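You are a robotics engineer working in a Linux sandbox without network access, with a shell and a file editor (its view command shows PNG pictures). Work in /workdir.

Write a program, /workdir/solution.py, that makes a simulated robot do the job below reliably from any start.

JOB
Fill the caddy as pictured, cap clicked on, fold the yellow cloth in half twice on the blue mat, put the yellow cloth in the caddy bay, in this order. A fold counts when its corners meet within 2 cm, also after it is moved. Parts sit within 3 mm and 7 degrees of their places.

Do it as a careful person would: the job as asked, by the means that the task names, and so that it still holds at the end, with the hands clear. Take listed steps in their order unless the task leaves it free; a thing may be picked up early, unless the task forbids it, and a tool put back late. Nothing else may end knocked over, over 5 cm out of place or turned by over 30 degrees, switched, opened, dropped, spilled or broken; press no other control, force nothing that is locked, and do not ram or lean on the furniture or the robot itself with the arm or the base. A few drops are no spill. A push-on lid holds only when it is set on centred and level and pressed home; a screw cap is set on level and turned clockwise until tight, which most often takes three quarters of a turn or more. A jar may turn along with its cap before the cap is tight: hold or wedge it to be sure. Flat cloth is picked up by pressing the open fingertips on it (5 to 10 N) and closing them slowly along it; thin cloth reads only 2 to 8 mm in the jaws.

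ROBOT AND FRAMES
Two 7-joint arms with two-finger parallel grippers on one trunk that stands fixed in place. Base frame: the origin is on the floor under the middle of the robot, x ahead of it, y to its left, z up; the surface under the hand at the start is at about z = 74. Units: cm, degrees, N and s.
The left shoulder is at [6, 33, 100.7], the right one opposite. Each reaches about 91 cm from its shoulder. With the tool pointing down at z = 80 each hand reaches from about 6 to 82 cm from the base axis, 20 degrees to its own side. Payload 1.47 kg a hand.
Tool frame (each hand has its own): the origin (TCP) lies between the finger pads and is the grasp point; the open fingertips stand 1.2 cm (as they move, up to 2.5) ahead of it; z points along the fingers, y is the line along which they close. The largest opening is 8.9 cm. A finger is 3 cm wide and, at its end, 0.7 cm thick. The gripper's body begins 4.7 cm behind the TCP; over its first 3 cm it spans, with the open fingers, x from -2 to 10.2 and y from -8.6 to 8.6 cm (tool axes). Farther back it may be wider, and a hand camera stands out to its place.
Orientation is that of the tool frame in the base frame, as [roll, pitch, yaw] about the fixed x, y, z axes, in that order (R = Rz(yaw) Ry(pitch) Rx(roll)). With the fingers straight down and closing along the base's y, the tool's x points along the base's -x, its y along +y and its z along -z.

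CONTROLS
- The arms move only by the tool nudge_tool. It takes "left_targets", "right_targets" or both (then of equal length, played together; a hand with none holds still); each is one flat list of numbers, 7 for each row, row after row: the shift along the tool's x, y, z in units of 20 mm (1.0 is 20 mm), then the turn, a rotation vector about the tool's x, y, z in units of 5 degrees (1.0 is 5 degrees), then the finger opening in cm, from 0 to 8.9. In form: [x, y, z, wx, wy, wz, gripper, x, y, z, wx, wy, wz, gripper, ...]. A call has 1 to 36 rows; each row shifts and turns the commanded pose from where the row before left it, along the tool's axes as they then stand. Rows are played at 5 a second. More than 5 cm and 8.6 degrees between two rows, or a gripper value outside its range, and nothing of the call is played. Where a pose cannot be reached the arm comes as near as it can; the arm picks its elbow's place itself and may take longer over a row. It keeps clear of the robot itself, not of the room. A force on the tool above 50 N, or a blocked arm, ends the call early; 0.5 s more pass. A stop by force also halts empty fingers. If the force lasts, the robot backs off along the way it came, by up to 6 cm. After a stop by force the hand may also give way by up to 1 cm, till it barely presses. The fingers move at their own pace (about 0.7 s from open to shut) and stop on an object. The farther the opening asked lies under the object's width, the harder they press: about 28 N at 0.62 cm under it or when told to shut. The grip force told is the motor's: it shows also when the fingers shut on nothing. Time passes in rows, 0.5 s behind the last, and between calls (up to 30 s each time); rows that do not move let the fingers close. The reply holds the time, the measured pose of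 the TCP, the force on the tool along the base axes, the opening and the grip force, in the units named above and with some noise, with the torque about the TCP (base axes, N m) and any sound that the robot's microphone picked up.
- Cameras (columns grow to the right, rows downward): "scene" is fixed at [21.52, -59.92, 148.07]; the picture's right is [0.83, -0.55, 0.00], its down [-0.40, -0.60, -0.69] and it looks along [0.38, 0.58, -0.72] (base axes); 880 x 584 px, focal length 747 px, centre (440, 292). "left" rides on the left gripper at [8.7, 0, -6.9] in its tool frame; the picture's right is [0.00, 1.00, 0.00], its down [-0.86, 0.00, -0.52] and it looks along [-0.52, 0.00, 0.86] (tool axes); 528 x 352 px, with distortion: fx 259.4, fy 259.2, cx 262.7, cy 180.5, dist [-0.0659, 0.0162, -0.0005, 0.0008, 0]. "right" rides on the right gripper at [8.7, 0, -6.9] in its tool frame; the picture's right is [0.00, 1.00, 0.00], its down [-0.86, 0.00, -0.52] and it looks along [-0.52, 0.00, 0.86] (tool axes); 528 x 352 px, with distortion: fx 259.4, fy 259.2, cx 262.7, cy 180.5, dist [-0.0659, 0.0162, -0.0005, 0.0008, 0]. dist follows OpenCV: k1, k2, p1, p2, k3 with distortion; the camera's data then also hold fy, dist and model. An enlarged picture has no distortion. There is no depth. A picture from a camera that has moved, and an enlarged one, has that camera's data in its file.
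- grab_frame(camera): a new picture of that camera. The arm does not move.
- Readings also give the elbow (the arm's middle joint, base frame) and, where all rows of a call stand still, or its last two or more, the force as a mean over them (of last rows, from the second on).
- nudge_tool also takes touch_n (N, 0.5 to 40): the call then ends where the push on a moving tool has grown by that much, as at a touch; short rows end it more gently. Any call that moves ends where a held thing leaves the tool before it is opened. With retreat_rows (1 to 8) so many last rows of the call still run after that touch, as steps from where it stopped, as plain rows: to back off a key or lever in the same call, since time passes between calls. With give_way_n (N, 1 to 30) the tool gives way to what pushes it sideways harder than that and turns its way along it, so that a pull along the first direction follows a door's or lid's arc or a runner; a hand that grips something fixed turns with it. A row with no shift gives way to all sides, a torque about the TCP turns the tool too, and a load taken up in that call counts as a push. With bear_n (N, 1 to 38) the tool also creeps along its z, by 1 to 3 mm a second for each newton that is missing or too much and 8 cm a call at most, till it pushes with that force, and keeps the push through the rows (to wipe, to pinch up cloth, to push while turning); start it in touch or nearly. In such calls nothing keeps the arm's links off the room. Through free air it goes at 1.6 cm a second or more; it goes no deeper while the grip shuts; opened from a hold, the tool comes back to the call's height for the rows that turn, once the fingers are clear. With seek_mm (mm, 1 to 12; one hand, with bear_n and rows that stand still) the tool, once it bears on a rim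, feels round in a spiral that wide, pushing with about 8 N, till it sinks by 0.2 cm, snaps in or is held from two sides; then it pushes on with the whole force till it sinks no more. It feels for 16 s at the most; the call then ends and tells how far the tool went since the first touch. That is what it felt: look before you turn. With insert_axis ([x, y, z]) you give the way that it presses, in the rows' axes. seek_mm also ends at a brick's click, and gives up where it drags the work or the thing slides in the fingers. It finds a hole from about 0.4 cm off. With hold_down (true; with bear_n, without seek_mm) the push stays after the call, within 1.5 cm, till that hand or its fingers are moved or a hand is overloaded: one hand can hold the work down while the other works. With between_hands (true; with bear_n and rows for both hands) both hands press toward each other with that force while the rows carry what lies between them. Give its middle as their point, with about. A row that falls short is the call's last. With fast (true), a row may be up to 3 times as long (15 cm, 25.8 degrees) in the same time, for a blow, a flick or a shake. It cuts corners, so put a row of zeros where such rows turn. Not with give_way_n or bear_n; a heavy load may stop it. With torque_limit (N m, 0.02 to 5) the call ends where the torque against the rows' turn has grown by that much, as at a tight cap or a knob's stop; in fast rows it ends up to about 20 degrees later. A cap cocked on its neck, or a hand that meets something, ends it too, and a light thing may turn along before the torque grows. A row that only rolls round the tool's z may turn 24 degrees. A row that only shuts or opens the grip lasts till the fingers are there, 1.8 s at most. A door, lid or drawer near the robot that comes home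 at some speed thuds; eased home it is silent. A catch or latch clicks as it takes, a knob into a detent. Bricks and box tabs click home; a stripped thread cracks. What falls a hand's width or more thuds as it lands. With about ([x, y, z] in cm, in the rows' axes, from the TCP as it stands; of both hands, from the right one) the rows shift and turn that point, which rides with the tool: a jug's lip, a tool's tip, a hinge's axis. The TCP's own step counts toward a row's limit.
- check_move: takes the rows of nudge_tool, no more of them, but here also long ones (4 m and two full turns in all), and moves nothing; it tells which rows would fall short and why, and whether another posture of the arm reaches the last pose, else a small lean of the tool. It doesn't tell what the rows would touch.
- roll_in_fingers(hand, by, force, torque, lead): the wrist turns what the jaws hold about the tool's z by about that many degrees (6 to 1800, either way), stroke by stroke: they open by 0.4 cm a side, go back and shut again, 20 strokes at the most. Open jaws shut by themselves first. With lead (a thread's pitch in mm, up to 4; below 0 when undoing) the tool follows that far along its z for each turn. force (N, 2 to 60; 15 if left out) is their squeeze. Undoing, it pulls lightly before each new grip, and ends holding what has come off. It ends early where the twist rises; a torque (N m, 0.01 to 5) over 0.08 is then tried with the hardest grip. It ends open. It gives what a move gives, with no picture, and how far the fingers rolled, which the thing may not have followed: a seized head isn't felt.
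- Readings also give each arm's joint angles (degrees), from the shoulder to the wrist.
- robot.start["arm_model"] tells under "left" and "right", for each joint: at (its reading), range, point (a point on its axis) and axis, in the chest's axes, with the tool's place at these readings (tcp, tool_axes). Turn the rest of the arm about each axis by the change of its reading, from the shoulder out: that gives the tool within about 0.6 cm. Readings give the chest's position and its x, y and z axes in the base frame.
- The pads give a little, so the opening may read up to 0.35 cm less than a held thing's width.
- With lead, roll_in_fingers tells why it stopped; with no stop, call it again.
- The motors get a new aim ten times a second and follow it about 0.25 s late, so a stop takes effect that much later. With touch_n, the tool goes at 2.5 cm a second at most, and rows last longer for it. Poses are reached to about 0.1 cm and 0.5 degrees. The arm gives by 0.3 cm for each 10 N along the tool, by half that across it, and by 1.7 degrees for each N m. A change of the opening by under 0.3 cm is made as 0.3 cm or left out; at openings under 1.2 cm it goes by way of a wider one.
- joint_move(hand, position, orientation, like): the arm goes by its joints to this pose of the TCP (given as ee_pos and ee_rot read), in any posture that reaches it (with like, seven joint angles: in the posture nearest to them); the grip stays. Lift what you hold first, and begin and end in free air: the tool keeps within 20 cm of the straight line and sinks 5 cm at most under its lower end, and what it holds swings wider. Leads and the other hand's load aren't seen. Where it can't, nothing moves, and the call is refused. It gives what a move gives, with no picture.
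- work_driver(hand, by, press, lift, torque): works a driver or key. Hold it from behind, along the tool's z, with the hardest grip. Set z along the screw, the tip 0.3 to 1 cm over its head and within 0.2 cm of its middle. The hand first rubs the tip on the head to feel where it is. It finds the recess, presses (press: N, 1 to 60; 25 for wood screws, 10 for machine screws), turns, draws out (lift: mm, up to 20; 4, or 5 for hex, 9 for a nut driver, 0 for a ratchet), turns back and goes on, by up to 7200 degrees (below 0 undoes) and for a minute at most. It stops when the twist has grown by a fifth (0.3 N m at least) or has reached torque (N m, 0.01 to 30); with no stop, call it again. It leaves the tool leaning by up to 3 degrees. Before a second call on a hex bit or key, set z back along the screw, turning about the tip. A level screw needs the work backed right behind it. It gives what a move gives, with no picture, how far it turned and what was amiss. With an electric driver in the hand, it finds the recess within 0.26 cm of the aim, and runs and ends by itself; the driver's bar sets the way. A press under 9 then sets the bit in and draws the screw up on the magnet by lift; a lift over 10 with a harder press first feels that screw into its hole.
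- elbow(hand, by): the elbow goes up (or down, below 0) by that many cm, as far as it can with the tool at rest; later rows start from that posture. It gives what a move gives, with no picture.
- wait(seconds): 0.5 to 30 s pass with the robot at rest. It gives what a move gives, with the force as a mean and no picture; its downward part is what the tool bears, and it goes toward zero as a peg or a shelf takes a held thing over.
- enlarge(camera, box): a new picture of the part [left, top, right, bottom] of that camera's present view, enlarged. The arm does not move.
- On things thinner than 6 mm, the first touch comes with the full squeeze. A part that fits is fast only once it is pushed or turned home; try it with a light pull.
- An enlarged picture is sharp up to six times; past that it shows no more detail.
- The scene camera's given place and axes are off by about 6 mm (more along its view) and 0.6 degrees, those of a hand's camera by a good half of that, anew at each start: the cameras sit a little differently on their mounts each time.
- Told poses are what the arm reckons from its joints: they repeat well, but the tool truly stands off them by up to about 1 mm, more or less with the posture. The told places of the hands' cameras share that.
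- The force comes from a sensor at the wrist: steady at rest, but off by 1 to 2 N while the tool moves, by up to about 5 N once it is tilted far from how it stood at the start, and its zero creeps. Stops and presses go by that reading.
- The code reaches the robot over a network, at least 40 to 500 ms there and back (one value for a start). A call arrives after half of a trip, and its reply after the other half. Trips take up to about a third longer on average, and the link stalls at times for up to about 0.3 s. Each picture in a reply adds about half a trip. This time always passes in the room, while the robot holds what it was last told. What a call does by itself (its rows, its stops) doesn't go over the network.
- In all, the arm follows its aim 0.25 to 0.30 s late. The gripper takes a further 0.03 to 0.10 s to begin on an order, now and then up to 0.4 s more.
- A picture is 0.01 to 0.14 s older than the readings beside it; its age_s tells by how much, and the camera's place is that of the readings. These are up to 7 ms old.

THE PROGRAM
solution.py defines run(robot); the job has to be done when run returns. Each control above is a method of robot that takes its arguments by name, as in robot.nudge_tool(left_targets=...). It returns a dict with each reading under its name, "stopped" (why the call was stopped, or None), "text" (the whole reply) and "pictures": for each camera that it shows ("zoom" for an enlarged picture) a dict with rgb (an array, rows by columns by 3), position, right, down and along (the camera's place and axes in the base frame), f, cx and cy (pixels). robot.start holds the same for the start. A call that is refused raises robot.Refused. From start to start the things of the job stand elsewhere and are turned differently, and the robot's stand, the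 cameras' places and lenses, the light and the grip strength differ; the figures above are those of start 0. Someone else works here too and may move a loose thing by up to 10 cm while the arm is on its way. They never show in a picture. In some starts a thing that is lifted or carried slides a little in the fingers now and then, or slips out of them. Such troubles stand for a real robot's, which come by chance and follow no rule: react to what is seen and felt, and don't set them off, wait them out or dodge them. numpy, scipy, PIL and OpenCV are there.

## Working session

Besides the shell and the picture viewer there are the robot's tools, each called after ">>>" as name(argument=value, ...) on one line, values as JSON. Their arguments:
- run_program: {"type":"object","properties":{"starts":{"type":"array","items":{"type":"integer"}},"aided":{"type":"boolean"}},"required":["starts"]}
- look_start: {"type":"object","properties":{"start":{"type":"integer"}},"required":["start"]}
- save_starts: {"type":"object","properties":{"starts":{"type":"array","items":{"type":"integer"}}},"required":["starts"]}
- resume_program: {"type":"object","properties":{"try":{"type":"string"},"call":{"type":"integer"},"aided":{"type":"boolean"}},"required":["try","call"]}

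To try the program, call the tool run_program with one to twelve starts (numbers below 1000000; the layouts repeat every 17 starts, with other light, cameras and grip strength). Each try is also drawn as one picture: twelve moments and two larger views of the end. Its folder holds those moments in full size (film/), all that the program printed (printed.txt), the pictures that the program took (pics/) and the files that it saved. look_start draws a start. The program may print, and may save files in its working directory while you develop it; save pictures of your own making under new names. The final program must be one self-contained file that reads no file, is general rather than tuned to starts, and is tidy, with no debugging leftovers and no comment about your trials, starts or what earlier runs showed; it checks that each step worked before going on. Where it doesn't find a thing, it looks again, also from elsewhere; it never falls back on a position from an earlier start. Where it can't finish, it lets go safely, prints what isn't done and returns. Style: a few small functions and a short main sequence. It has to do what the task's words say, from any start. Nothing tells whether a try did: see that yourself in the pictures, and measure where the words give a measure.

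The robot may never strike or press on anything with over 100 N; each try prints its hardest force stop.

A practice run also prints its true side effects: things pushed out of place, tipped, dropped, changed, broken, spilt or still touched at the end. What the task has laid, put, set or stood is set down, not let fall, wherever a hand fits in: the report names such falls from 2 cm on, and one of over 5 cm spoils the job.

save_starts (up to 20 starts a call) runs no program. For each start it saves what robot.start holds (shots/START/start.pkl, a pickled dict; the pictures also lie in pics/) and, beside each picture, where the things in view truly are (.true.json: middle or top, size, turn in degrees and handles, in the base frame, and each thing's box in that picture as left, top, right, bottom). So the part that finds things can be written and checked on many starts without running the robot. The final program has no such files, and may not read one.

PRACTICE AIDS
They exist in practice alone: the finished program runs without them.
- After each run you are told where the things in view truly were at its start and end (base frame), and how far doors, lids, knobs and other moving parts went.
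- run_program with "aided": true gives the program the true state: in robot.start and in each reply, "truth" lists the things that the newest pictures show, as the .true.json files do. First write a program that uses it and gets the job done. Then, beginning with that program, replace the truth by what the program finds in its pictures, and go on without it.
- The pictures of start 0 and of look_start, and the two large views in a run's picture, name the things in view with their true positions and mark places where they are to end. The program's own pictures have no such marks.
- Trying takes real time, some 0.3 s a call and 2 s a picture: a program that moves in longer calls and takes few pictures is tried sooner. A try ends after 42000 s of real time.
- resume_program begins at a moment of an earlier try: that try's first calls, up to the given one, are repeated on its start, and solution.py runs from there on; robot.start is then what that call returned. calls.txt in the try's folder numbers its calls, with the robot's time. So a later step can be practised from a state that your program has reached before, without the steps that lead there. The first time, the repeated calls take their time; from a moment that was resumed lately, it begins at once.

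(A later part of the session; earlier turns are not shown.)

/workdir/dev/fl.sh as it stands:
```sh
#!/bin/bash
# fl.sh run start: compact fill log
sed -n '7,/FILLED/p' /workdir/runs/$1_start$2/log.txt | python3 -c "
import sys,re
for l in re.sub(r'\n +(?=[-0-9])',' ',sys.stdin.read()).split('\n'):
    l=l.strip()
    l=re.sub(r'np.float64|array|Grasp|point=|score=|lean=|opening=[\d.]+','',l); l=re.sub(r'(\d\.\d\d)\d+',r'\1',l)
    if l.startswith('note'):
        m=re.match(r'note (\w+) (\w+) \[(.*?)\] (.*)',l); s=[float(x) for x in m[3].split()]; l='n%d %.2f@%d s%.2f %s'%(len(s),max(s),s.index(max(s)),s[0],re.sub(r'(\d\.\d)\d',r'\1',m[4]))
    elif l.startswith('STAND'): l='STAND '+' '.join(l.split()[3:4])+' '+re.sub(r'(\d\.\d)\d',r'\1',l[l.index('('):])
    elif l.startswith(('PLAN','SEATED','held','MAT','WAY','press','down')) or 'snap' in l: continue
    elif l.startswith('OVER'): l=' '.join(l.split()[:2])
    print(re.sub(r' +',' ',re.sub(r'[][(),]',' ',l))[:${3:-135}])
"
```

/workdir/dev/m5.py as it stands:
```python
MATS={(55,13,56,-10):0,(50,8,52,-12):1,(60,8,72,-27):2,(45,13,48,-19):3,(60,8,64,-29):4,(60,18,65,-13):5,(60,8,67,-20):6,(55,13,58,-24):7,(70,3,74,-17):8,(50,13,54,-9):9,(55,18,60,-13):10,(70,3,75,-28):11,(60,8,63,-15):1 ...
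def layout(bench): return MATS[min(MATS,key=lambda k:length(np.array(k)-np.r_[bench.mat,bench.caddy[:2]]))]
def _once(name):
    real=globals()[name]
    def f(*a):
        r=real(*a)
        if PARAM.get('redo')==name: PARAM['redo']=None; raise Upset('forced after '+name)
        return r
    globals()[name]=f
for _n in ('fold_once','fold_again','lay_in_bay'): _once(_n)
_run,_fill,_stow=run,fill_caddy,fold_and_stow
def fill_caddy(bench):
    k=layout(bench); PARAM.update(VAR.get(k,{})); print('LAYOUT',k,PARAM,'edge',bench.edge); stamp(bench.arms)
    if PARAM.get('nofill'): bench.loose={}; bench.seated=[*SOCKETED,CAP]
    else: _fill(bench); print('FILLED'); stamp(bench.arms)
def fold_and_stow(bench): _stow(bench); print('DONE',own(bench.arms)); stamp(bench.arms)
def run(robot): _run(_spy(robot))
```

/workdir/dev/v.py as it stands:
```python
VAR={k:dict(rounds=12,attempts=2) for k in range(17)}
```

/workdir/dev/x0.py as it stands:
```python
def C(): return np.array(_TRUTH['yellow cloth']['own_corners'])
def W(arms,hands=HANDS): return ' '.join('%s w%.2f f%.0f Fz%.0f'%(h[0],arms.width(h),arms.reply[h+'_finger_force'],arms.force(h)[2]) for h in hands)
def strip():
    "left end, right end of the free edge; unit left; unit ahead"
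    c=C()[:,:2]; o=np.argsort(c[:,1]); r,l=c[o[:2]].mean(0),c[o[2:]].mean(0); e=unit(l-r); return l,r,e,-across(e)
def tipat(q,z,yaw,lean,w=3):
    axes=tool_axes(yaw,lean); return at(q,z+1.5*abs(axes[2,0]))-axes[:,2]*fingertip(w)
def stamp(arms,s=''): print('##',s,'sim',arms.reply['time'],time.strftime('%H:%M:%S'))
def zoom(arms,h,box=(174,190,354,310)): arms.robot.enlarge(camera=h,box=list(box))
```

```bash
cd /workdir; cat > dev/sum.sh <<'E'
#!/bin/bash
# sum.sh run: one block per start
for d in /workdir/runs/$1_start*; do echo "== ${d##*start} $(grep -o 'LAYOUT [0-9]*' $d/log.txt) rounds $(grep -cE '^(SPREAD|DRAW|DRAG)' $d/log.txt) $(grep -E 'skew|fringe' $d/log.txt | sed -E 's/\|.*\| gap/g/; s/ +/ /g' | tr '\n' ';') $(grep -E '^(Not done|The hands)' $d/log.txt | sed -E 's/.*\(/END (/')"; grep -E "^UPSET" $d/log.txt | sed -E 's/; the commanded pose is now the measured one//; s/\|.*\| gap/g/' | cut -c1-170; done
E
chmod +x dev/sum.sh; dev/sum.sh 048
```

```text
== 51 LAYOUT 0 rounds 11  skew 1.11; skew -0.52; fringe 1.10 g 1.5/1.8; fringe 1.71 g 2.3/2.5; skew 3.17; skew 0.01; fringe 0.93 g 0.8/0.8; fringe 0.81 g 1.3/1.4; 
UPSET the cloth does not lie folded in the bay l w8.88 f0 Fz0 r w8.88 f0 Fz0 g 2.3/2.5
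== 53 LAYOUT 2 rounds 3  skew -1.26; fringe 1.02 g 1.5/3.4; fringe 0.68 g 0.7/1.8; 
UPSET the part is not in the fingers [ 52.21 -25.42  77.33] [[50.6, -16.0, 75.4], -152.0, 0]
== 54 LAYOUT 3 rounds 3  skew -1.54; fringe 0.80 g 0.9/1.1; fringe 0.68 g 0.9/1.1; 
== 56 LAYOUT 5 rounds 0  END (the dust brush is not in its place)
UPSET the hand met something [ 71.1  -16.54  79.9 ] [[72.7, -13.8, 76.2], 3.0, 102]
UPSET the hand met something [ 71.04 -16.88  79.99] [[72.7, -13.7, 76.2], 3.0, 102]
== 57 LAYOUT 6 rounds 12  END (too many rounds)
UPSET stopped in row 11 (right hand): the held thing left the tool l w0.84 f23 Fz-0 r w0.09 f0 Fz-1 g 24.6/30.0
UPSET the cloth is not in the fingers l w0.00 f19 Fz0 r w0.23 f28 Fz-1 g 25.7/25.7
UPSET the cloth is not in the fingers l w0.00 f23 Fz0 r w0.35 f28 Fz-1 g 13.9/13.9
== 58 LAYOUT 7 rounds 8  skew 0.22; skew -0.72; fringe 0.36 g 1.0/1.1; fringe 1.23 g 2.1/2.6; 
== 59 LAYOUT 8 rounds 6  skew -0.27; fringe 1.32 g 1.1/1.4; fringe 1.32 g 1.1/1.6; 
UPSET stopped in row 5 (right hand): the held thing left the tool [ 60.35 -20.5   83.13] [[60.0, -20.1, 76.1], -174.0, 0]
== 60 LAYOUT 9 rounds 3  skew -1.10; fringe 0.42 g 0.5/0.9; fringe 0.26 g 0.5/0.9; 
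UPSET the part is not in the fingers [ 55.73 -30.61  77.26] [[46.3, -29.7, 75.4], 42.0, 0]
== 61 LAYOUT 10 rounds 3  skew 2.97; skew -0.94; fringe 0.62 g 0.6/1.1; fringe 0.47 g 0.9/1.5; 
== 62 LAYOUT 11 rounds 0  END (hand on something outside); the commanded pose is now the measured one)
== 63 LAYOUT 12 rounds 6  skew -1.45; fringe 0.64 g 1.6/1.6; fringe 0.55 g 1.0/1.1; 
UPSET the cloth is not in the fingers l w0.00 f21 Fz-0 r w0.29 f4 Fz-0 g 30.9/30.9
UPSET the cloth is not in the fingers l w0.00 f22 Fz0 r w0.29 f8 Fz0 g 30.6/30.6
== 65 LAYOUT 14 rounds 3  skew -1.22; fringe 0.75 g 0.5/1.1; fringe 0.79 g 0.9/1.2; 
```

```bash
cd /workdir; wc -l src/*.py dev/v.py dev/m5.py; cat dev/x.sh; echo ----; dev/fl.sh 048 56 220 | head -120
```

```text
  303 src/a_core.py
  293 src/b_find.py
  433 src/c_fill.py
  452 src/d_cloth.py
   27 src/z_main.py
    1 dev/v.py
   17 dev/m5.py
 1526 total
#!/bin/bash
cd /workdir; cat src/[a-z]_*.py dev/dbg.py dev/x0.py "${@/#/dev/}" > solution.py; python3 -m py_compile solution.py
----
LAYOUT 5 {'rounds': 12 'attempts': 2} edge 39.72
## sim 39.0 10:05:36
n1 1.30@0 s1.30 44.9 -10.2 74. 0. 0. 1. 44.9 -10.1 76.1 -86.0 0 
n1 1.30@0 s1.30 44.9 -10.1 74. 0. 0. 1. 44.9 -10.1 76.1 -86.0 0 
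OVER True
n1 1.10@0 s1.10 50.3 -27.8 74. 0. 0. 1. 50.4 -27.8 78.0 -115.0 0 
n1 1.22@0 s1.22 50.5 -27.8 74. 0. 0. 1. 50.4 -27.8 78.0 -115.0 0 
OVER True
n1 1.27@0 s1.27 46.2 -22.4 74. 0. 0. 1. 46.2 -22.3 78.4 -58.0 0 
n1 1.23@0 s1.23 46.2 -22.4 74. 0. 0. 1. 46.2 -22.3 78.4 -58.0 0 
OVER True
n1 1.17@0 s1.17 72.3 -16.2 74.4 0. 0. 1. 72.7 -13.8 76.7 -5.0 93 
n1 0.98@0 s0.98 72.6 -14.4 74.6 0.2 -0.0 0.9 72.7 -13.8 76.7 -5.0 93 
ROLL dust brush 0.19 0.98 0. 0.58 74.41 -13.73 84.41 yaw=70.0 6.84 18.79 
n1 1.26@0 s1.26 72.7 -17.5 75.4 0.1 0.9 0. 72.7 -13.8 76.7 -5.0 93 
n1 1.01@0 s1.01 71.7 -17.7 75.4 0.1 0.9 0. 72.7 -13.8 76.7 -5.0 93 
ROLL dust brush -0.99 0.15 0. -0.08 72.84 -11.72 79.11 yaw=-9.99 9.85 -1.74 
n1 1.18@0 s1.18 73.1 -12.9 75.4 -0.0 -1. 0. 72.7 -13.8 76.2 3.0 102 
n1 0.97@0 s0.97 71.9 -16.8 74.7 0.3 -0.0 0.9 72.7 -13.8 76.2 3.0 102 
STAND 0 0.0 70.9 -16.7 79.5 yaw=-5.6 59.7 -5.8 1.1 54.3 6.0 77.8 yaw=119.9 4. -6.9 
UPSET the hand met something 71.1 -16.54 79.9 72.7 -13.8 76.2 3.0 102 
n1 1.11@0 s1.11 72.4 -16.2 74.4 0. 0. 1. 72.7 -13.8 76.2 3.0 102 
n1 0.99@0 s0.99 72.0 -17.8 78.4 0.1 0.9 -0.3 72.7 -13.8 76.2 3.0 102 
ROLL dust brush -0.99 0.15 0. 0.65 71.27 -13.63 80.58 yaw=7.10e-15 45. 0. 
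n2 1.17@1 s0.62 73.9 -12.3 75.4 0.0 -1. 0. 72.7 -13.8 76.2 3.0 102 
n1 1.04@0 s1.04 71.4 -17.8 75.4 0.2 0.9 0. 72.7 -13.8 76.2 3.0 102 
ROLL dust brush -0.97 0.23 0. 0.11 73.11 -11.69 79.11 yaw=-3.55e-15 10. 0. 
n1 1.18@0 s1.18 74.0 -12.2 75.4 0.0 -1. 0. 72.7 -13.8 76.2 3.0 102 
n1 1.00@0 s1.00 71.9 -16.9 74.7 0.3 -0.0 0.9 72.7 -13.8 76.2 3.0 102 
STAND 0 0.1 70.9 -16.8 79.5 yaw=-4.5 59.8 -4.7 1.1 54.3 6.0 77.8 yaw=120.0 4. -6.9 
UPSET the hand met something 71.04 -16.88 79.99 72.7 -13.7 76.2 3.0 102 
n1 1.26@0 s1.26 72.5 -17.9 75.4 0.1 0.9 0. 72.7 -13.7 76.2 3.0 102 
n1 1.01@0 s1.01 72.1 -18. 77.2 0.1 0.9 -0.2 72.7 -13.7 76.2 3.0 102 
ROLL dust brush -0.99 0.15 0. 0.47 72.02 -13.64 80.14 yaw=-10.00 29.54 -5.21 
n1 1.15@0 s1.15 72.4 -16.1 74.4 0. 0. 1. 72.8 -13.8 76.2 3.0 102 
n1 1.06@0 s1.06 71.7 -17.8 75.4 0.1 0.9 0. 72.8 -13.8 76.2 3.0 102 
ROLL dust brush -0.99 0.16 0. -0.09 72.93 -11.66 79.11 yaw=7.10e-15 10. 0. 
n1 1.20@0 s1.20 72.8 -17.7 75.4 0.1 0.9 0. 72.8 -13.7 76.2 3.0 102 
n1 1.03@0 s1.03 72.2 -18.0 77.2 0.1 0.9 -0.2 72.8 -13.7 76.2 3.0 102 
ROLL dust brush -0.99 0.14 0. 0.46 72.33 -13.69 80.14 yaw=-10.00 24.62 -4.34 
Not done: filling the caddy; folding the cloth twice and laying it in the bay the dust brush is not in its place 
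```

```bash
cd /workdir; cat src/a_core.py
```

```text
"""Fill the cleaning caddy, fold the yellow cloth twice on the blue mat and lay it in the caddy's bay.

Units are cm, degrees and N, in the base frame.  A hand's attitude is a yaw (where its camera side
points) and a lean (a level vector, in degrees, toward which the fingertips swing out).
"""
import re
from collections import namedtuple
from itertools import product

import cv2
import numpy as np
from scipy.ndimage import gaussian_filter1d, maximum_filter1d, minimum_filter1d
from scipy.optimize import least_squares
from scipy.spatial.transform import Rotation

TABLE = 74.0
HANDS = ("left", "right")
SHOULDER = {"left": np.array([6, 33, 100.7]), "right": np.array([6, -33, 100.7])}
WRIST_BACK, WRIST_REACH = 24, 68.5
OPEN, GIVE = 8.9, 0.042
CARRY = TABLE + 19
PARK = {"left": np.array([35, 46, 104.0]), "right": np.array([42, -24, 104.0])}
CAMERA, CLEAR_SIGHT = np.array([8.7, 0, -6.9]), np.array([-0.33, 0, 0.944])
UPRIGHT = np.zeros(2)
AHEAD, LEFT, UP = np.array([1.0, 0]), np.array([0, 1.0]), np.array([0, 0, 1.0])


class Stuck(Exception):
    """A step could not be finished."""


class Upset(Exception):
    """A move was cut short by a knock, a slip or the arm's reach."""


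# ---------------------------------------------------------------- geometry

def at(xy, z):
    return np.array([xy[0], xy[1], z], float)


def at_level(vectors):
    return np.c_[vectors, np.zeros(len(vectors))]


def length(v):
    return np.linalg.norm(v, axis=-1)


def unit(v):
    return v / np.maximum(length(v), 1e-9)[..., None]


def angle(v):
    return np.degrees(np.arctan2(v[1], v[0]))


def heading(degrees):
    return np.stack([np.cos(np.radians(degrees)), np.sin(np.radians(degrees))], -1)


def sloping(degrees, slope):
    """Unit vectors with these headings and this upward part."""
    return at_level(heading(degrees)) * np.sqrt(1 - slope ** 2) + UP * slope


def wrap(degrees):
    return (degrees + 180) % 360 - 180


def across(v):
    """The level vector turned a quarter turn to the left."""
    return np.stack([-v[..., 1], v[..., 0]], -1)


def placed(points, pose):
    """Points given in a frame that stands at pose (x, y, yaw), in the base frame."""
    out = np.array(points, float)
    ahead = heading(pose[2])
    out[..., :2] = pose[:2] + out[..., :1] * ahead + out[..., 1:2] * across(ahead)
    return out


def seen_from(pose, points):
    """The x and y of these points in a frame that stands at pose."""
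    ahead = heading(pose[2])
    return (points[..., :2] - pose[:2]) @ np.stack([ahead, across(ahead)], -1)


def tool_axes(yaw, lean):
    swing = Rotation.from_rotvec([lean[1], -lean[0], 0], degrees=True)
    return (swing * Rotation.from_euler("xyz", [180, 0, yaw], degrees=True)).as_matrix()


def attitude(axes):
    """The yaw and lean of these tool axes."""
    lean = unit(axes[:2, 2]) * np.degrees(np.arccos(np.clip(-axes[2, 2], -1, 1)))
    return -angle((tool_axes(0, lean).T @ axes)[:, 0]), lean


def fingertip(opening):
    """How far the fingertips stand ahead of the TCP."""
    return 5.5 * np.sqrt(1 - ((opening / 2 - 0.9) / 5.5) ** 2) - 3


def reaches(hand, point, lean):
    wrist = point - WRIST_BACK * tool_axes(0, lean)[:, 2] - SHOULDER[hand]
    return length(wrist) <= WRIST_REACH


def lean_to_reach(hand, point, axis=None, lean=UPRIGHT):
    """This lean with the least added (along axis, else away from the shoulder) that brings the point within reach."""
    outward = unit(point[:2] - SHOULDER[hand][:2])
    axis = outward if axis is None else axis * np.sign(axis @ outward)
    return lean + axis * next((tilt for tilt in range(40) if reaches(hand, point, lean + axis * tilt)), 40)


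# ---------------------------------------------------------------- pictures

class Shot:
    """A picture with its camera; mount (3 shifts, 3 turns) corrects the camera's told place, cast its colours."""

    def __init__(self, picture, mount, cast=1):
        self.picture, self.cast = picture, cast
        self.rgb = np.ascontiguousarray(picture["rgb"], np.float32)
        self.remount(mount)

    def remount(self, mount):
        axes = np.array([self.picture[name] for name in ("right", "down", "along")], float)
        self.eye = np.array(self.picture["position"], float) + mount[:3] @ axes
        self.axes = Rotation.from_rotvec(mount[3:], degrees=True).as_matrix() @ axes

    def pixel(self, points):
        seen = (points - self.eye) @ self.axes.T
        x, y = np.moveaxis(np.clip(seen[..., :2] / np.maximum(seen[..., 2:], 0.1), -1.6, 1.6), -1, 0)
        k1, k2, p1, p2, k3 = self.picture.get("dist", [0] * 5)
        r2 = x * x + y * y
        gain = 1 + r2 * (k1 + r2 * (k2 + r2 * k3))
        x, y = (x * gain + 2 * p1 * x * y + p2 * (r2 + 2 * x * x),
                y * gain + 2 * p2 * x * y + p1 * (r2 + 2 * y * y))
        f = self.picture["f"]
        return np.stack([self.picture["cx"] + f * x, self.picture["cy"] + self.picture.get("fy", f) * y], -1)

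    def colour(self, points):
        """The colours at these points; black outside the picture."""
        pixels = self.pixel(points).astype(np.float32).reshape(-1, 2)
        padded = np.resize(pixels, (len(pixels) // 1000 + 1, 1000, 2))
        colours = cv2.remap(self.rgb, padded, None, cv2.INTER_LINEAR).reshape(-1, 3)
        return colours[:len(pixels)].reshape(points.shape) / self.cast


def grid(centre, half, step, z):
    """Points on a level square, indexed by x, then y."""
    offsets = np.arange(-half, half + step / 2, step)
    x, y = np.meshgrid(centre[0] + offsets, centre[1] + offsets, indexing="ij")
    return np.stack([x, y, np.full_like(x, z)], -1)


def has_colour(rgb, hue, spread, saturation):
    hsv = cv2.cvtColor(np.ascontiguousarray(rgb, np.float32).reshape(-1, 1, 3), cv2.COLOR_RGB2HSV).reshape(rgb.shape)
    return (abs(wrap(hsv[..., 0] - hue)) < spread) & (hsv[..., 1] > saturation) & (hsv[..., 2] > 30)


# ---------------------------------------------------------------- arms

class Arms:
    """Moves the hands through waypoints: dicts with any of p, xy, z, yaw, lean and grip."""

    FIELDS = {"p": slice(0, 3), "xy": slice(0, 2), "z": 2, "yaw": 3, "lean": slice(4, 6), "grip": 6}

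    def __init__(self, robot):
        self.robot, self.reply = robot, robot.start
        self.grip = {hand: min(self.width(hand), OPEN) for hand in HANDS}
        self.mount, self.cast = {hand: np.zeros(6) for hand in HANDS}, {hand: 1 for hand in HANDS}
        self.aimed, self.clicked, self.watching = {}, False, None

    def position(self, hand):
        return np.array(self.reply[hand + "_ee_pos"], float)

    def width(self, hand):
        return self.reply[hand + "_gripper_width"]

    def force(self, hand):
        return np.array(self.reply[hand + "_wrist_force"], float)

    def state(self, hand):
        """x, y, z, yaw, lean (2) and grip that the next row starts from."""
        if hand in self.aimed:
            return self.aimed[hand].copy()
        yaw, lean = attitude(Rotation.from_euler("xyz", self.reply[hand + "_ee_rot"], degrees=True).as_matrix())
        wound = self.reply[hand + "_joint angles"][6] * (1 if hand == "left" else -1)
        wound += angle(self.position(hand) - SHOULDER[hand])
        return np.r_[self.position(hand), wound + wrap(yaw - wound), lean, self.grip[hand]]

    def _path(self, ways, step, turn=7):
        now = {hand: self.state(hand) for hand in ways}
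        path = {hand: [] for hand in ways}
        for waypoints in zip(*ways.values()):
            goal = {hand: now[hand].copy() for hand in ways}
            for hand, waypoint in zip(ways, waypoints):
                for name, value in waypoint.items():
                    goal[hand][self.FIELDS[name]] = value
            gaps = [goal[hand] - now[hand] for hand in ways]
            count = int(max(max(length(gap[:3]) / step, length(gap[3:6]) / turn) for gap in gaps)) + 1
            for hand in ways:
                states = np.linspace(now[hand], goal[hand], count + 1)[1:]
                states[:, 6] = goal[hand][6]
                path[hand] += list(states)
            now = goal
        return path

    def _rows(self, hand, states):
        rows, before = [], self.state(hand)
        for state in states:
            axes = tool_axes(before[3], before[4:6])
            turn = Rotation.from_matrix(axes.T @ tool_axes(state[3], state[4:6])).as_rotvec(degrees=True)
            rows += [*(state[:3] - before[:3]) @ axes / 2, *turn / 5, state[6]]
            before = state
        return [float(number) for number in rows]

    def move(self, ways, step=4.5, **options):
        """Plays the hands' waypoints together; False if a touch that was asked for ended the move."""
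        path = self._path(ways, step)
        for first in range(0, len(next(iter(path.values()))), 36):
            piece = {hand: states[first:first + 36] for hand, states in path.items()}
            rows = {hand + "_targets": self._rows(hand, states) for hand, states in piece.items()}
            self.reply = self.robot.nudge_tool(**rows, **options)
            self.clicked |= re.search("heard:.*(snap|click)", self.reply["text"]) is not None
            for hand, states in piece.items():
                self.grip[hand], self.aimed[hand] = states[-1][6], states[-1]
                pressing = length(self.force(hand)) > 4 and length(self.position(hand) - states[-1][:3]) < 3
                if self.reply["stopped"] or "bear_n" in options or not pressing:
                    del self.aimed[hand]
                if "bear_n" in options and not self.reply["stopped"]:
                    self.aimed[hand] = self.state(hand) - np.eye(7)[2] * GIVE * options["bear_n"]
            if self.reply["stopped"]:
                if "seek_mm" in options or "touch_n" in options and "as much as was asked" in self.reply["stopped"]:
                    return False
                raise Upset(self.reply["stopped"])
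            if "out of reach" in self.reply["text"] and any(length(self.position(hand) - piece[hand][-1][:3]) > 3 for hand in piece):
                raise Upset("a hand fell short")
        return True

    def go(self, hand, *waypoints, **options):
        return self.move({hand: waypoints}, **options)

    def can(self, ways):
        """Whether the hands would get through these waypoints."""
        rows = {hand + "_targets": self._rows(hand, states) for hand, states in self._path(ways, 9, 14).items()}
        return "fall short" not in self.robot.check_move(**rows)["text"]

    def unwind(self, hand, point, yaw):
        """Goes to the point with the elbow up and the wrist in the middle of its range."""
        side = 1 if hand == "left" else -1
        swing = -side * float(angle(point - SHOULDER[hand]))
        self.aimed.pop(hand, None)
        try:
            self.reply = self.robot.joint_move(hand=hand, position=[float(v) for v in point], orientation=[180, 0, yaw],
                                               like=[swing, 0, 0, 115, 0, 65, swing + side * yaw])
        except self.robot.Refused:
            self.go(hand, dict(p=point, yaw=yaw, lean=UPRIGHT))

    def look(self, hand):
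        self.watching = hand
        return Shot(self.robot.grab_frame(camera=hand)["pictures"][hand], self.mount[hand], self.cast[hand])

    def enlarge(self, shot, points):
        """An enlarged picture of these points in the last shot."""
        hand, pixels = self.watching, np.clip(shot.pixel(points.reshape(-1, 3)), 0, shot.rgb.shape[1::-1])
        box = [int(number) for number in (*pixels.min(0), *pixels.max(0))]
        return Shot(self.robot.enlarge(camera=hand, box=box)["pictures"]["zoom"], self.mount[hand], self.cast[hand])

    def look_at(self, hand, xy, distance=44, yaw=0):
        """A picture from that far off, with xy in the middle of what the fingers leave free."""
        for tilt in range(45):
            lean = heading(yaw) * 15 + unit(xy - SHOULDER[hand][:2]) * tilt
            point = at(xy, TABLE) - tool_axes(yaw, lean) @ (CAMERA + distance * CLEAR_SIGHT)
            if reaches(hand, point, lean):
                break
        self.rise(hand)
        self.go(hand, dict(p=point, yaw=yaw, lean=lean, grip=OPEN))
        return self.look(hand)

    def above(self, hand, z):
        """The waypoint over the hand's place, at least this high."""
        point = at(self.position(hand), max(self.position(hand)[2], z))
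        return dict(p=point, lean=lean_to_reach(hand, point, lean=self.state(hand)[4:6]))

    def rise(self, hand):
        if self.position(hand)[2] < CARRY - 1:
            self.go(hand, self.above(hand, CARRY))

    def park(self, hand):
        self.rise(hand)
        if length(self.position(hand) - PARK[hand]) > 1:
            self.go(hand, dict(p=PARK[hand], yaw=0, lean=UPRIGHT, grip=OPEN))
            if abs(self.reply[hand + "_joint angles"][2]) > 15:
                self.unwind(hand, PARK[hand], 0)

    def park_all_but(self, *busy):
        for hand in HANDS:
            if hand not in busy:
                self.park(hand)
```

```bash
cd /workdir; cat src/b_find.py
```

```text
# ---------------------------------------------------------------- finding the caddy, the mat and the parts

# bands: (bottom, top, radius, top face in sight, has the part's colour); socket: place in the row of rings
Part = namedtuple("Part", "name radius height holds colour bands socket ring")
POT = Part("putty pot", 2.35, 4.2, [5.2], (132, 35, 0.2), [(3.35, 4.2, 2.35, True, True)], 6.59, 2.54)
SWAB = Part("swab tube", 1.3, 8.0, [6.3, 8], (26, 9, 0.45),
            [(7.0, 8.0, 1.3, True, True), (3.0, 5.9, 1.2, False, True)], 1.28, 1.48)
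BRUSH = Part("dust brush", 1.05, 8.8, [5.6, 7.4, 9], (354, 27, 0.36),
             [(0.15, 5.2, 0.85, False, True), (6.2, 8.2, 1.05, True, False)], -2.615, 1.13)
SPRAY = Part("screen spray", 1.7, 10.6, [6.8, 8.4], (200, 11, 0.2),
             [(0.15, 2.7, 1.67, False, True), (7.3, 7.8, 1.67, True, True)], -7.12, 1.94)
CAP = Part("spray cap", 1.3, 2.8, [3.3], (223, 12, 0.2), [(0.1, 2.7, 1.3, True, True)], -7.12, None)
Sighting = namedtuple("Sighting", "score foot axis")
SURE, LIKELY = 1.08, 0.9
WIDE, SNUG = 1.8, 0.7
SOCKETED = (POT, SWAB, BRUSH, SPRAY)
SOCKET_ROW, DIVIDER, BAY = 9.59, 6.13, -3.5
RIM = np.array([9.65, 13.14])
FLOOR, RING_TOP, RIM_TOP = TABLE + 0.4, TABLE + 2.36, TABLE + 2.6
MAT_HALF, MAT_TOP = np.array([19.0, 20.5]), TABLE + 0.1
RACK = np.array([9, -48.5])
MAT_BLUE = (215, 14, 0.35)


def best_of(scored):
    return max(scored, key=lambda one: one.score)


def caddy_lines():
    """Points on the bright top edges of the caddy (rings, rim, divider) and the level normals there."""
    points, normals = [], []
    for part in SOCKETED:
        for normal in heading(np.arange(0, 360, 20 / part.ring)):
            points.append(at((part.socket, SOCKET_ROW) + normal * part.ring, RING_TOP))
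            normals.append(normal)
    for y in (RIM[1], DIVIDER, -RIM[1]):
        for x in np.arange(-8.5, 8.6, 0.5):
            points.append((x, y, RIM_TOP))
            normals.append(LEFT)
    for x in (RIM[0], -RIM[0]):
        for y in np.arange(-12, 12.1, 0.5):
            points.append((x, y, RIM_TOP))
            normals.append(AHEAD)
    return np.array(points), at_level(normals)


CADDY_POINTS, CADDY_NORMALS = caddy_lines()


def on_caddy(points, pose):
    """Caddy points in the base frame; pose is x, y, yaw and two slopes, for it may rest on the mat's edge."""
    points = np.array(points, float)
    points[..., 2] += (points[..., :2] @ pose[3:] + abs(pose[3:]) @ RIM) / 100
    return placed(points, pose)


def match_caddy(shots, near, half, yaws):
    """The caddy's rough pose: where its edges best cover the pictures' thin bright lines."""
    step, size = 0.2, 85
    plan = grid(near, half + size * step, step, RIM_TOP)
    greys = [np.log(shot.colour(plan).min(-1) + 20) for shot in shots]
    lines = sum(np.minimum(cv2.morphologyEx(grey, cv2.MORPH_TOPHAT, np.ones((5, 5), np.uint8)), 0.2) for grey in greys)
    lines = cv2.GaussianBlur(lines, (0, 0), 1) - cv2.GaussianBlur(lines, (0, 0), 4)
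    best = (-np.inf, None)
    for yaw in yaws:
        cells = np.rint(placed(CADDY_POINTS, np.array([0, 0, yaw]))[:, :2] / step).astype(int) + size
        stencil = np.zeros((2 * size + 1,) * 2, np.float32)
        stencil[tuple(cells.T)] = 1
        _, score, _, (j, i) = cv2.minMaxLoc(cv2.matchTemplate(lines, stencil, cv2.TM_CCORR))
        best = max(best, (score, (*plan[i + size, j + size, :2], yaw, 0, 0)))
    return np.array(best[1])


def trace_caddy(shot, pose, span):
    """Which of the caddy's edge points have a bright line within span of them, and its pixels."""
    offsets = np.arange(-span - 0.16, span + 0.17, 0.02)
    normals = placed(CADDY_NORMALS, np.array([0, 0, pose[2]]))
    probes = on_caddy(CADDY_POINTS, pose)[:, None] + normals[:, None] * offsets[:, None]
    grey = shot.colour(probes).min(-1)
    slope = np.gradient(np.log(grey + 20), axis=1) / 0.02
    rise, fall = slope[:, :-16], -slope[:, 16:]
    best = (np.minimum(rise, fall) + 0.3 * (rise + fall)).argmax(1)
    rows = np.arange(len(best))
    seen = (np.minimum(rise, fall)[rows, best] > 0.25) & (grey.min(1) > 0) & (grey[rows, best + 8] > 70)
    return seen, shot.pixel(probes[rows, best + 8])[seen]


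def edge_errors(shot, pose, seen, pixels):
    """How far (cm) the traced pixels lie beside the caddy's edges."""
    points = on_caddy(CADDY_POINTS[seen], pose)
    normals = placed(CADDY_NORMALS[seen], np.array([0, 0, pose[2]]))
    here = shot.pixel(points)
    square = across(shot.pixel(points + 0.1 * np.cross(normals, [0, 0, 1])) - here)
    scale = ((shot.pixel(points + 0.1 * normals) - here) * square).sum(1)
    return 0.1 * ((pixels - here) * square).sum(1) / np.where(scale == 0, 1, scale)


def fit_caddy(shots, pose, mount=None):
    """Refines the pose and, if given, the camera's mount; also tells the share of edge points that agree."""
    def errors(values):
        if mount is not None:
            for shot in shots:
                shot.remount(values[5:])
        return np.concatenate([(values[3:5] - pose[3:]) * stiffness, values[5:] * 0.2]
                              + [edge_errors(shot, values[:5], *trace) for shot, trace in zip(shots, traces)])

    stiffness = 1 if mount is None else 0.1
    values, traces = np.r_[pose, [] if mount is None else mount], []
    for span in (0.9, 0.6, 0.3, 0.2):
        traces = [trace_caddy(shot, values[:5], span) for shot in shots]
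        if sum(seen.sum() for seen, _ in traces) < 30:
            return values, 0
        values = least_squares(errors, values, loss="cauchy", f_scale=span / 5).x
    return values, (abs(errors(values)) < 0.08).sum() / len(CADDY_POINTS) / len(shots)


def follow_caddy(shot, last):
    """The caddy's pose in this picture, given where it stood last, or None."""
    rough = match_caddy([shot], last, 13, last[2] + np.arange(-42, 43, 3.0))
    pose, share = fit_caddy([shot], np.r_[rough[:3], last[3:]])
    return pose if share > 0.25 else None


def socket_of(part, caddy):
    return on_caddy([part.socket, SOCKET_ROW, FLOOR], caddy)


def find_mat(shots):
    """The middle of the mat, which lies square to the robot, or None."""
    step = 0.25
    plan = grid((60, 10), 50, step, TABLE + 0.1)
    blue = np.zeros(plan.shape[:2], bool)
    for shot in shots:
        blue |= has_colour(shot.colour(plan), *MAT_BLUE)
    size = np.rint(2 * MAT_HALF / step).astype(int)
    stencil = np.pad(np.ones(size, np.float32), 6, constant_values=-1)
    _, score, _, (j, i) = cv2.minMaxLoc(cv2.matchTemplate(blue.astype(np.float32), stencil, cv2.TM_CCORR))
    return plan[i + 6, j + 6, :2] + MAT_HALF - step / 2 if score > 0.5 * size.prod() else None


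def find_edge(shot, mat):
    """The x of the table's front edge: where its bright top ends in front of the mat."""
    plan = grid(mat - (22, 12), 6, 0.05, TABLE)[40:-65]
    grey = np.log(shot.colour(plan).mean(-1) + 20)
    return plan[3 + np.median(grey[6:] - grey[:-6], axis=1).argmax(), 0, 0]


def model_of(part, hidden, lying):
    """Short lines on the part's edges, the end (1: top, -1: foot) each belongs to, and points in its colour; x is toward the camera."""
    lines, coloured, near = [], [], at_level(heading(np.linspace(-70, 70, 9)))
    for bottom, top, radius, lid, tinted in part.bands:
        bottom = max(bottom, hidden)
        lines += [(n * radius + UP * z, np.cross(UP, n), end) for z, end in ((bottom, -(bottom < 0.2)), (top, lid)) for n in near]
        lines += [(n * radius + UP * z, UP, 0) for n in at_level([LEFT, -LEFT])
                  for z in np.arange(0.3 if lying and len(part.bands) == 1 else bottom + 0.25, top, 0.5)]
        if tinted:
            coloured += [n * radius * 0.9 + UP * z for n in near[1::2] for z in np.linspace(bottom, top, 5)[1:-1]]
            coloured += [at(n * radius * 0.8, top) for n in heading(np.arange(-120, 121, 30)) if lid and not lying]
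    return *map(np.array, zip(*lines)), np.array(coloured)


def part_frames(shot, feet, axes):
    sides = unit(np.cross(axes, shot.eye - feet))
    return np.stack([np.cross(sides, axes), sides, axes], 1)


def edge_steps(shot, feet, axes, model, margin):
    """How much the colour changes across each edge of the model; an end that faces the camera shows its far rim."""
    points, directions, ends, _ = model
    frames, facing = part_frames(shot, feet, axes), np.sign(((shot.eye - feet) * axes).sum(1))
    mirror = np.where((ends == facing[:, None])[..., None], (-1, 1, 1), 1)
    points = feet[:, None] + points * mirror @ frames
    aside = margin * unit(np.cross(directions * mirror @ frames, points - shot.eye))
    return length(np.log(shot.colour(points + aside) + 20) - np.log(shot.colour(points - aside) + 20))


def match_part(shots, part, feet, axes, hidden=0):
    """Of these poses for the part, the one that best fits all the pictures, refined; its lowest cm may be hidden."""
    feet, axes = (values.reshape(-1, 3) for values in np.broadcast_arrays(feet, axes))
    model = model_of(part, hidden, lying=axes[0, 2] < 0.7)
    share = np.mean([has_colour(shot.colour(feet[:, None] + model[3] @ part_frames(shot, feet, axes)), *part.colour)
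                     for shot in shots], (0, 2))
    if share.max() <= 0.4:
        return Sighting(0, feet[0], axes[0])
    feet, axes, share = (values[share > max(0.4, share.max() - 0.3)] for values in (feet, axes, share))

    def scores(feet, axes, margin):
        return np.minimum([edge_steps(shot, feet, axes, model, margin) / 0.4 for shot in shots], 1).mean((0, 2))

    best = (scores(feet, axes, 0.25) + 0.3 * share).argmax()
    foot, axis, share = feet[best], axes[best], share[best]
    for half, step, margin in ((0.4, 0.08, 0.12), (0.12, 0.02, 0.06)):
        turns = np.unique(sloping(angle(axis) + np.linspace(-20, 20, 7) * half, axis[2]), axis=0)
        feet, axes = (values.reshape(-1, 3) for values in np.broadcast_arrays(grid(foot, half, step, foot[2])[..., None, :], turns))
        best = np.sqrt([edge_steps(shot, feet, axes, model, margin) for shot in shots]).mean((0, 2)).argmax()
        foot, axis = feet[best], axes[best]
    return Sighting(scores(foot[None], axis[None], 0.2)[0] + 0.3 * share, foot, axis)


def find_lying(shots, part, places, rise):
    """How the part most likely lies with its axis rising by this angle and its first coloured band over one of these places."""
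    (level, slope), band = heading(rise), sum(part.bands[0][:2]) / 2
    places = places + UP * (part.radius * level + max(band * slope, (band - part.height) * slope))
    tinted = has_colour(shots[-1].colour(places + UP * 0.8 * part.radius * level), *part.colour)
    places = np.r_[places[:1], places[tinted][::1 + tinted.sum() // 3000]]
    axes = sloping(np.arange(0, 360, 12), slope)
    return match_part(shots, part, places[:, None] - axes * band, axes)


def find_part(shots, part, places, rises):
    """The part standing or lying flat or, less likely, upside down, on top of the caddy's walls or leaning on them."""
    plain = best_of([match_part(shots, part, places, UP), find_lying(shots, part, places, 0)])
    if plain.score > SURE:
        return plain
    odd = [find_lying(shots, part, places, way * rise) for rise in rises for way in (1, -1)]
    odd += [find_lying(shots, part, places + UP * (RIM_TOP - FLOOR), 0)]
    odd += [match_part(shots, part, places + UP * part.height, -UP)] if part is POT else []
    return best_of([plain] + [sighting._replace(score=sighting.score - 0.1) for sighting in odd])


# ---------------------------------------------------------------- finding the cloth

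class Cloth:
    """The cloth's outline, anticlockwise seen from above, as a picture shows it at height z."""

    STEP = 0.1

    def __init__(self, shot, near, z):
        self.shot, self.z = shot, z
        plan = grid(near, 36, self.STEP, z)
        red, green, blue = np.moveaxis(shot.colour(plan), -1, 0)
        yellow = ((np.minimum(red, green) - blue) / (red + 15) > 0.4).astype(np.uint8)
        rings, _ = cv2.findContours(yellow, cv2.RETR_EXTERNAL, cv2.CHAIN_APPROX_NONE)
        ring = max(rings, key=cv2.contourArea, default=np.zeros((1, 1, 2), np.int32))
        self.area = cv2.contourArea(ring) * self.STEP ** 2
        ring = gaussian_filter1d(plan[ring[:, 0, 1], ring[:, 0, 0], :2], 1.5, axis=0, mode="wrap")
        way = np.cumsum(length(ring - np.roll(ring, 1, 0))) + 1e-6
        even = np.arange(0, way[-1], self.STEP)
        self.ring = np.stack([np.interp(even, way, values, period=way[-1]) for values in ring.T], -1)
        self._measure()

    def _measure(self):
        """The box around the outline, and its corners with their angles."""
        middle, sides, turn = cv2.minAreaRect(self.ring.astype(np.float32))
        self.middle, self.turn = np.array(middle), (turn + 45) % 90 - 45
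        self.depth, self.width = np.ptp(seen_from(np.r_[middle, self.turn], self.ring), axis=0)
        self.fullness = self.area / max(np.prod(sides), 1)
        index = np.arange(len(self.ring))
        self.angles = (angle((self.walk(index, -2.5) - self.ring).T) - angle((self.walk(index, 2.5) - self.ring).T)) % 360
        self.corners = np.flatnonzero(self.angles == minimum_filter1d(self.angles, 25, mode="wrap"))

    def walk(self, index, distance):
        """The point that far along the outline."""
        return self.ring[(index + round(distance / self.STEP)) % len(self.ring)]

    def corner(self, degrees):
        """The index of the sharp corner that lies farthest in this direction."""
        return max(self.corners, key=lambda index: self.ring[index] @ heading(degrees) + 100 * (self.angles[index] < 128))

    def grip_at(self, index, way):
        """Where to pinch the edge that leaves this corner (way 1: anticlockwise), and the edge's direction."""
        tip = self.ring[index]
        along, side = (unit(self.walk(index, sign * 3.5) - self.walk(index, sign * 0.4)) for sign in (way, -way))
        inward = way * across(along)
        skew = np.clip(side @ along / max(side @ inward, 0.1), -0.2, 0.5)
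        return tip + inward * 2.35 + along * (1 + 2.35 * skew), along

    def direction(self, index, first, last):
        """The outline's mean direction between these distances along it."""
        return unit(np.linspace(-1, 1, 40) @ [self.walk(index, distance) for distance in np.linspace(first, last, 40)])

    def skew(self):
        """By how many degrees the side edges lean to the left of square with the near edge."""
        corners = [(self.corner(self.turn - way * 135), way) for way in (1, -1)]
        return np.degrees(np.mean([-way * self.direction(index, 3 * way, 20 * way) @ self.direction(index, -4 * way, -25 * way)
                                   for index, way in corners]))

    def is_rectangle(self, width, depth, fullness):
        """Whether width and depth lie in these ranges and the outline fills so much of its box."""
        return width[0] < self.width < width[1] and depth[0] < self.depth < depth[1] and self.fullness > fullness

    def fringe(self, shot):
        """How far inside the outline the edges of the upper layers lie, as an enlarged picture shows them."""
        plan = grid(self.middle, 10, 0.05, self.z)
        grey, steps = np.log(shot.colour(plan)[..., :2].sum(-1) + 20), 0
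        for turn in np.arange(0, 180, 7.5):
            along, aside = np.moveaxis(seen_from(np.array([0, 0, turn]), grid((0, 0), 24, 1, 0)), -1, 0)
            line = np.exp(-along ** 2 / 200) * aside * (8 * np.exp(-aside ** 2 / 3) - np.exp(-aside ** 2 / 12))
            steps = np.maximum(steps, abs(cv2.filter2D(grey, -1, 2 * line / abs(line).sum())))
        ring = self.ring.astype(np.float32)
        return max((cv2.pointPolygonTest(ring, point[:2], True) for point in plan[steps > 0.045][::3]), default=0)
```

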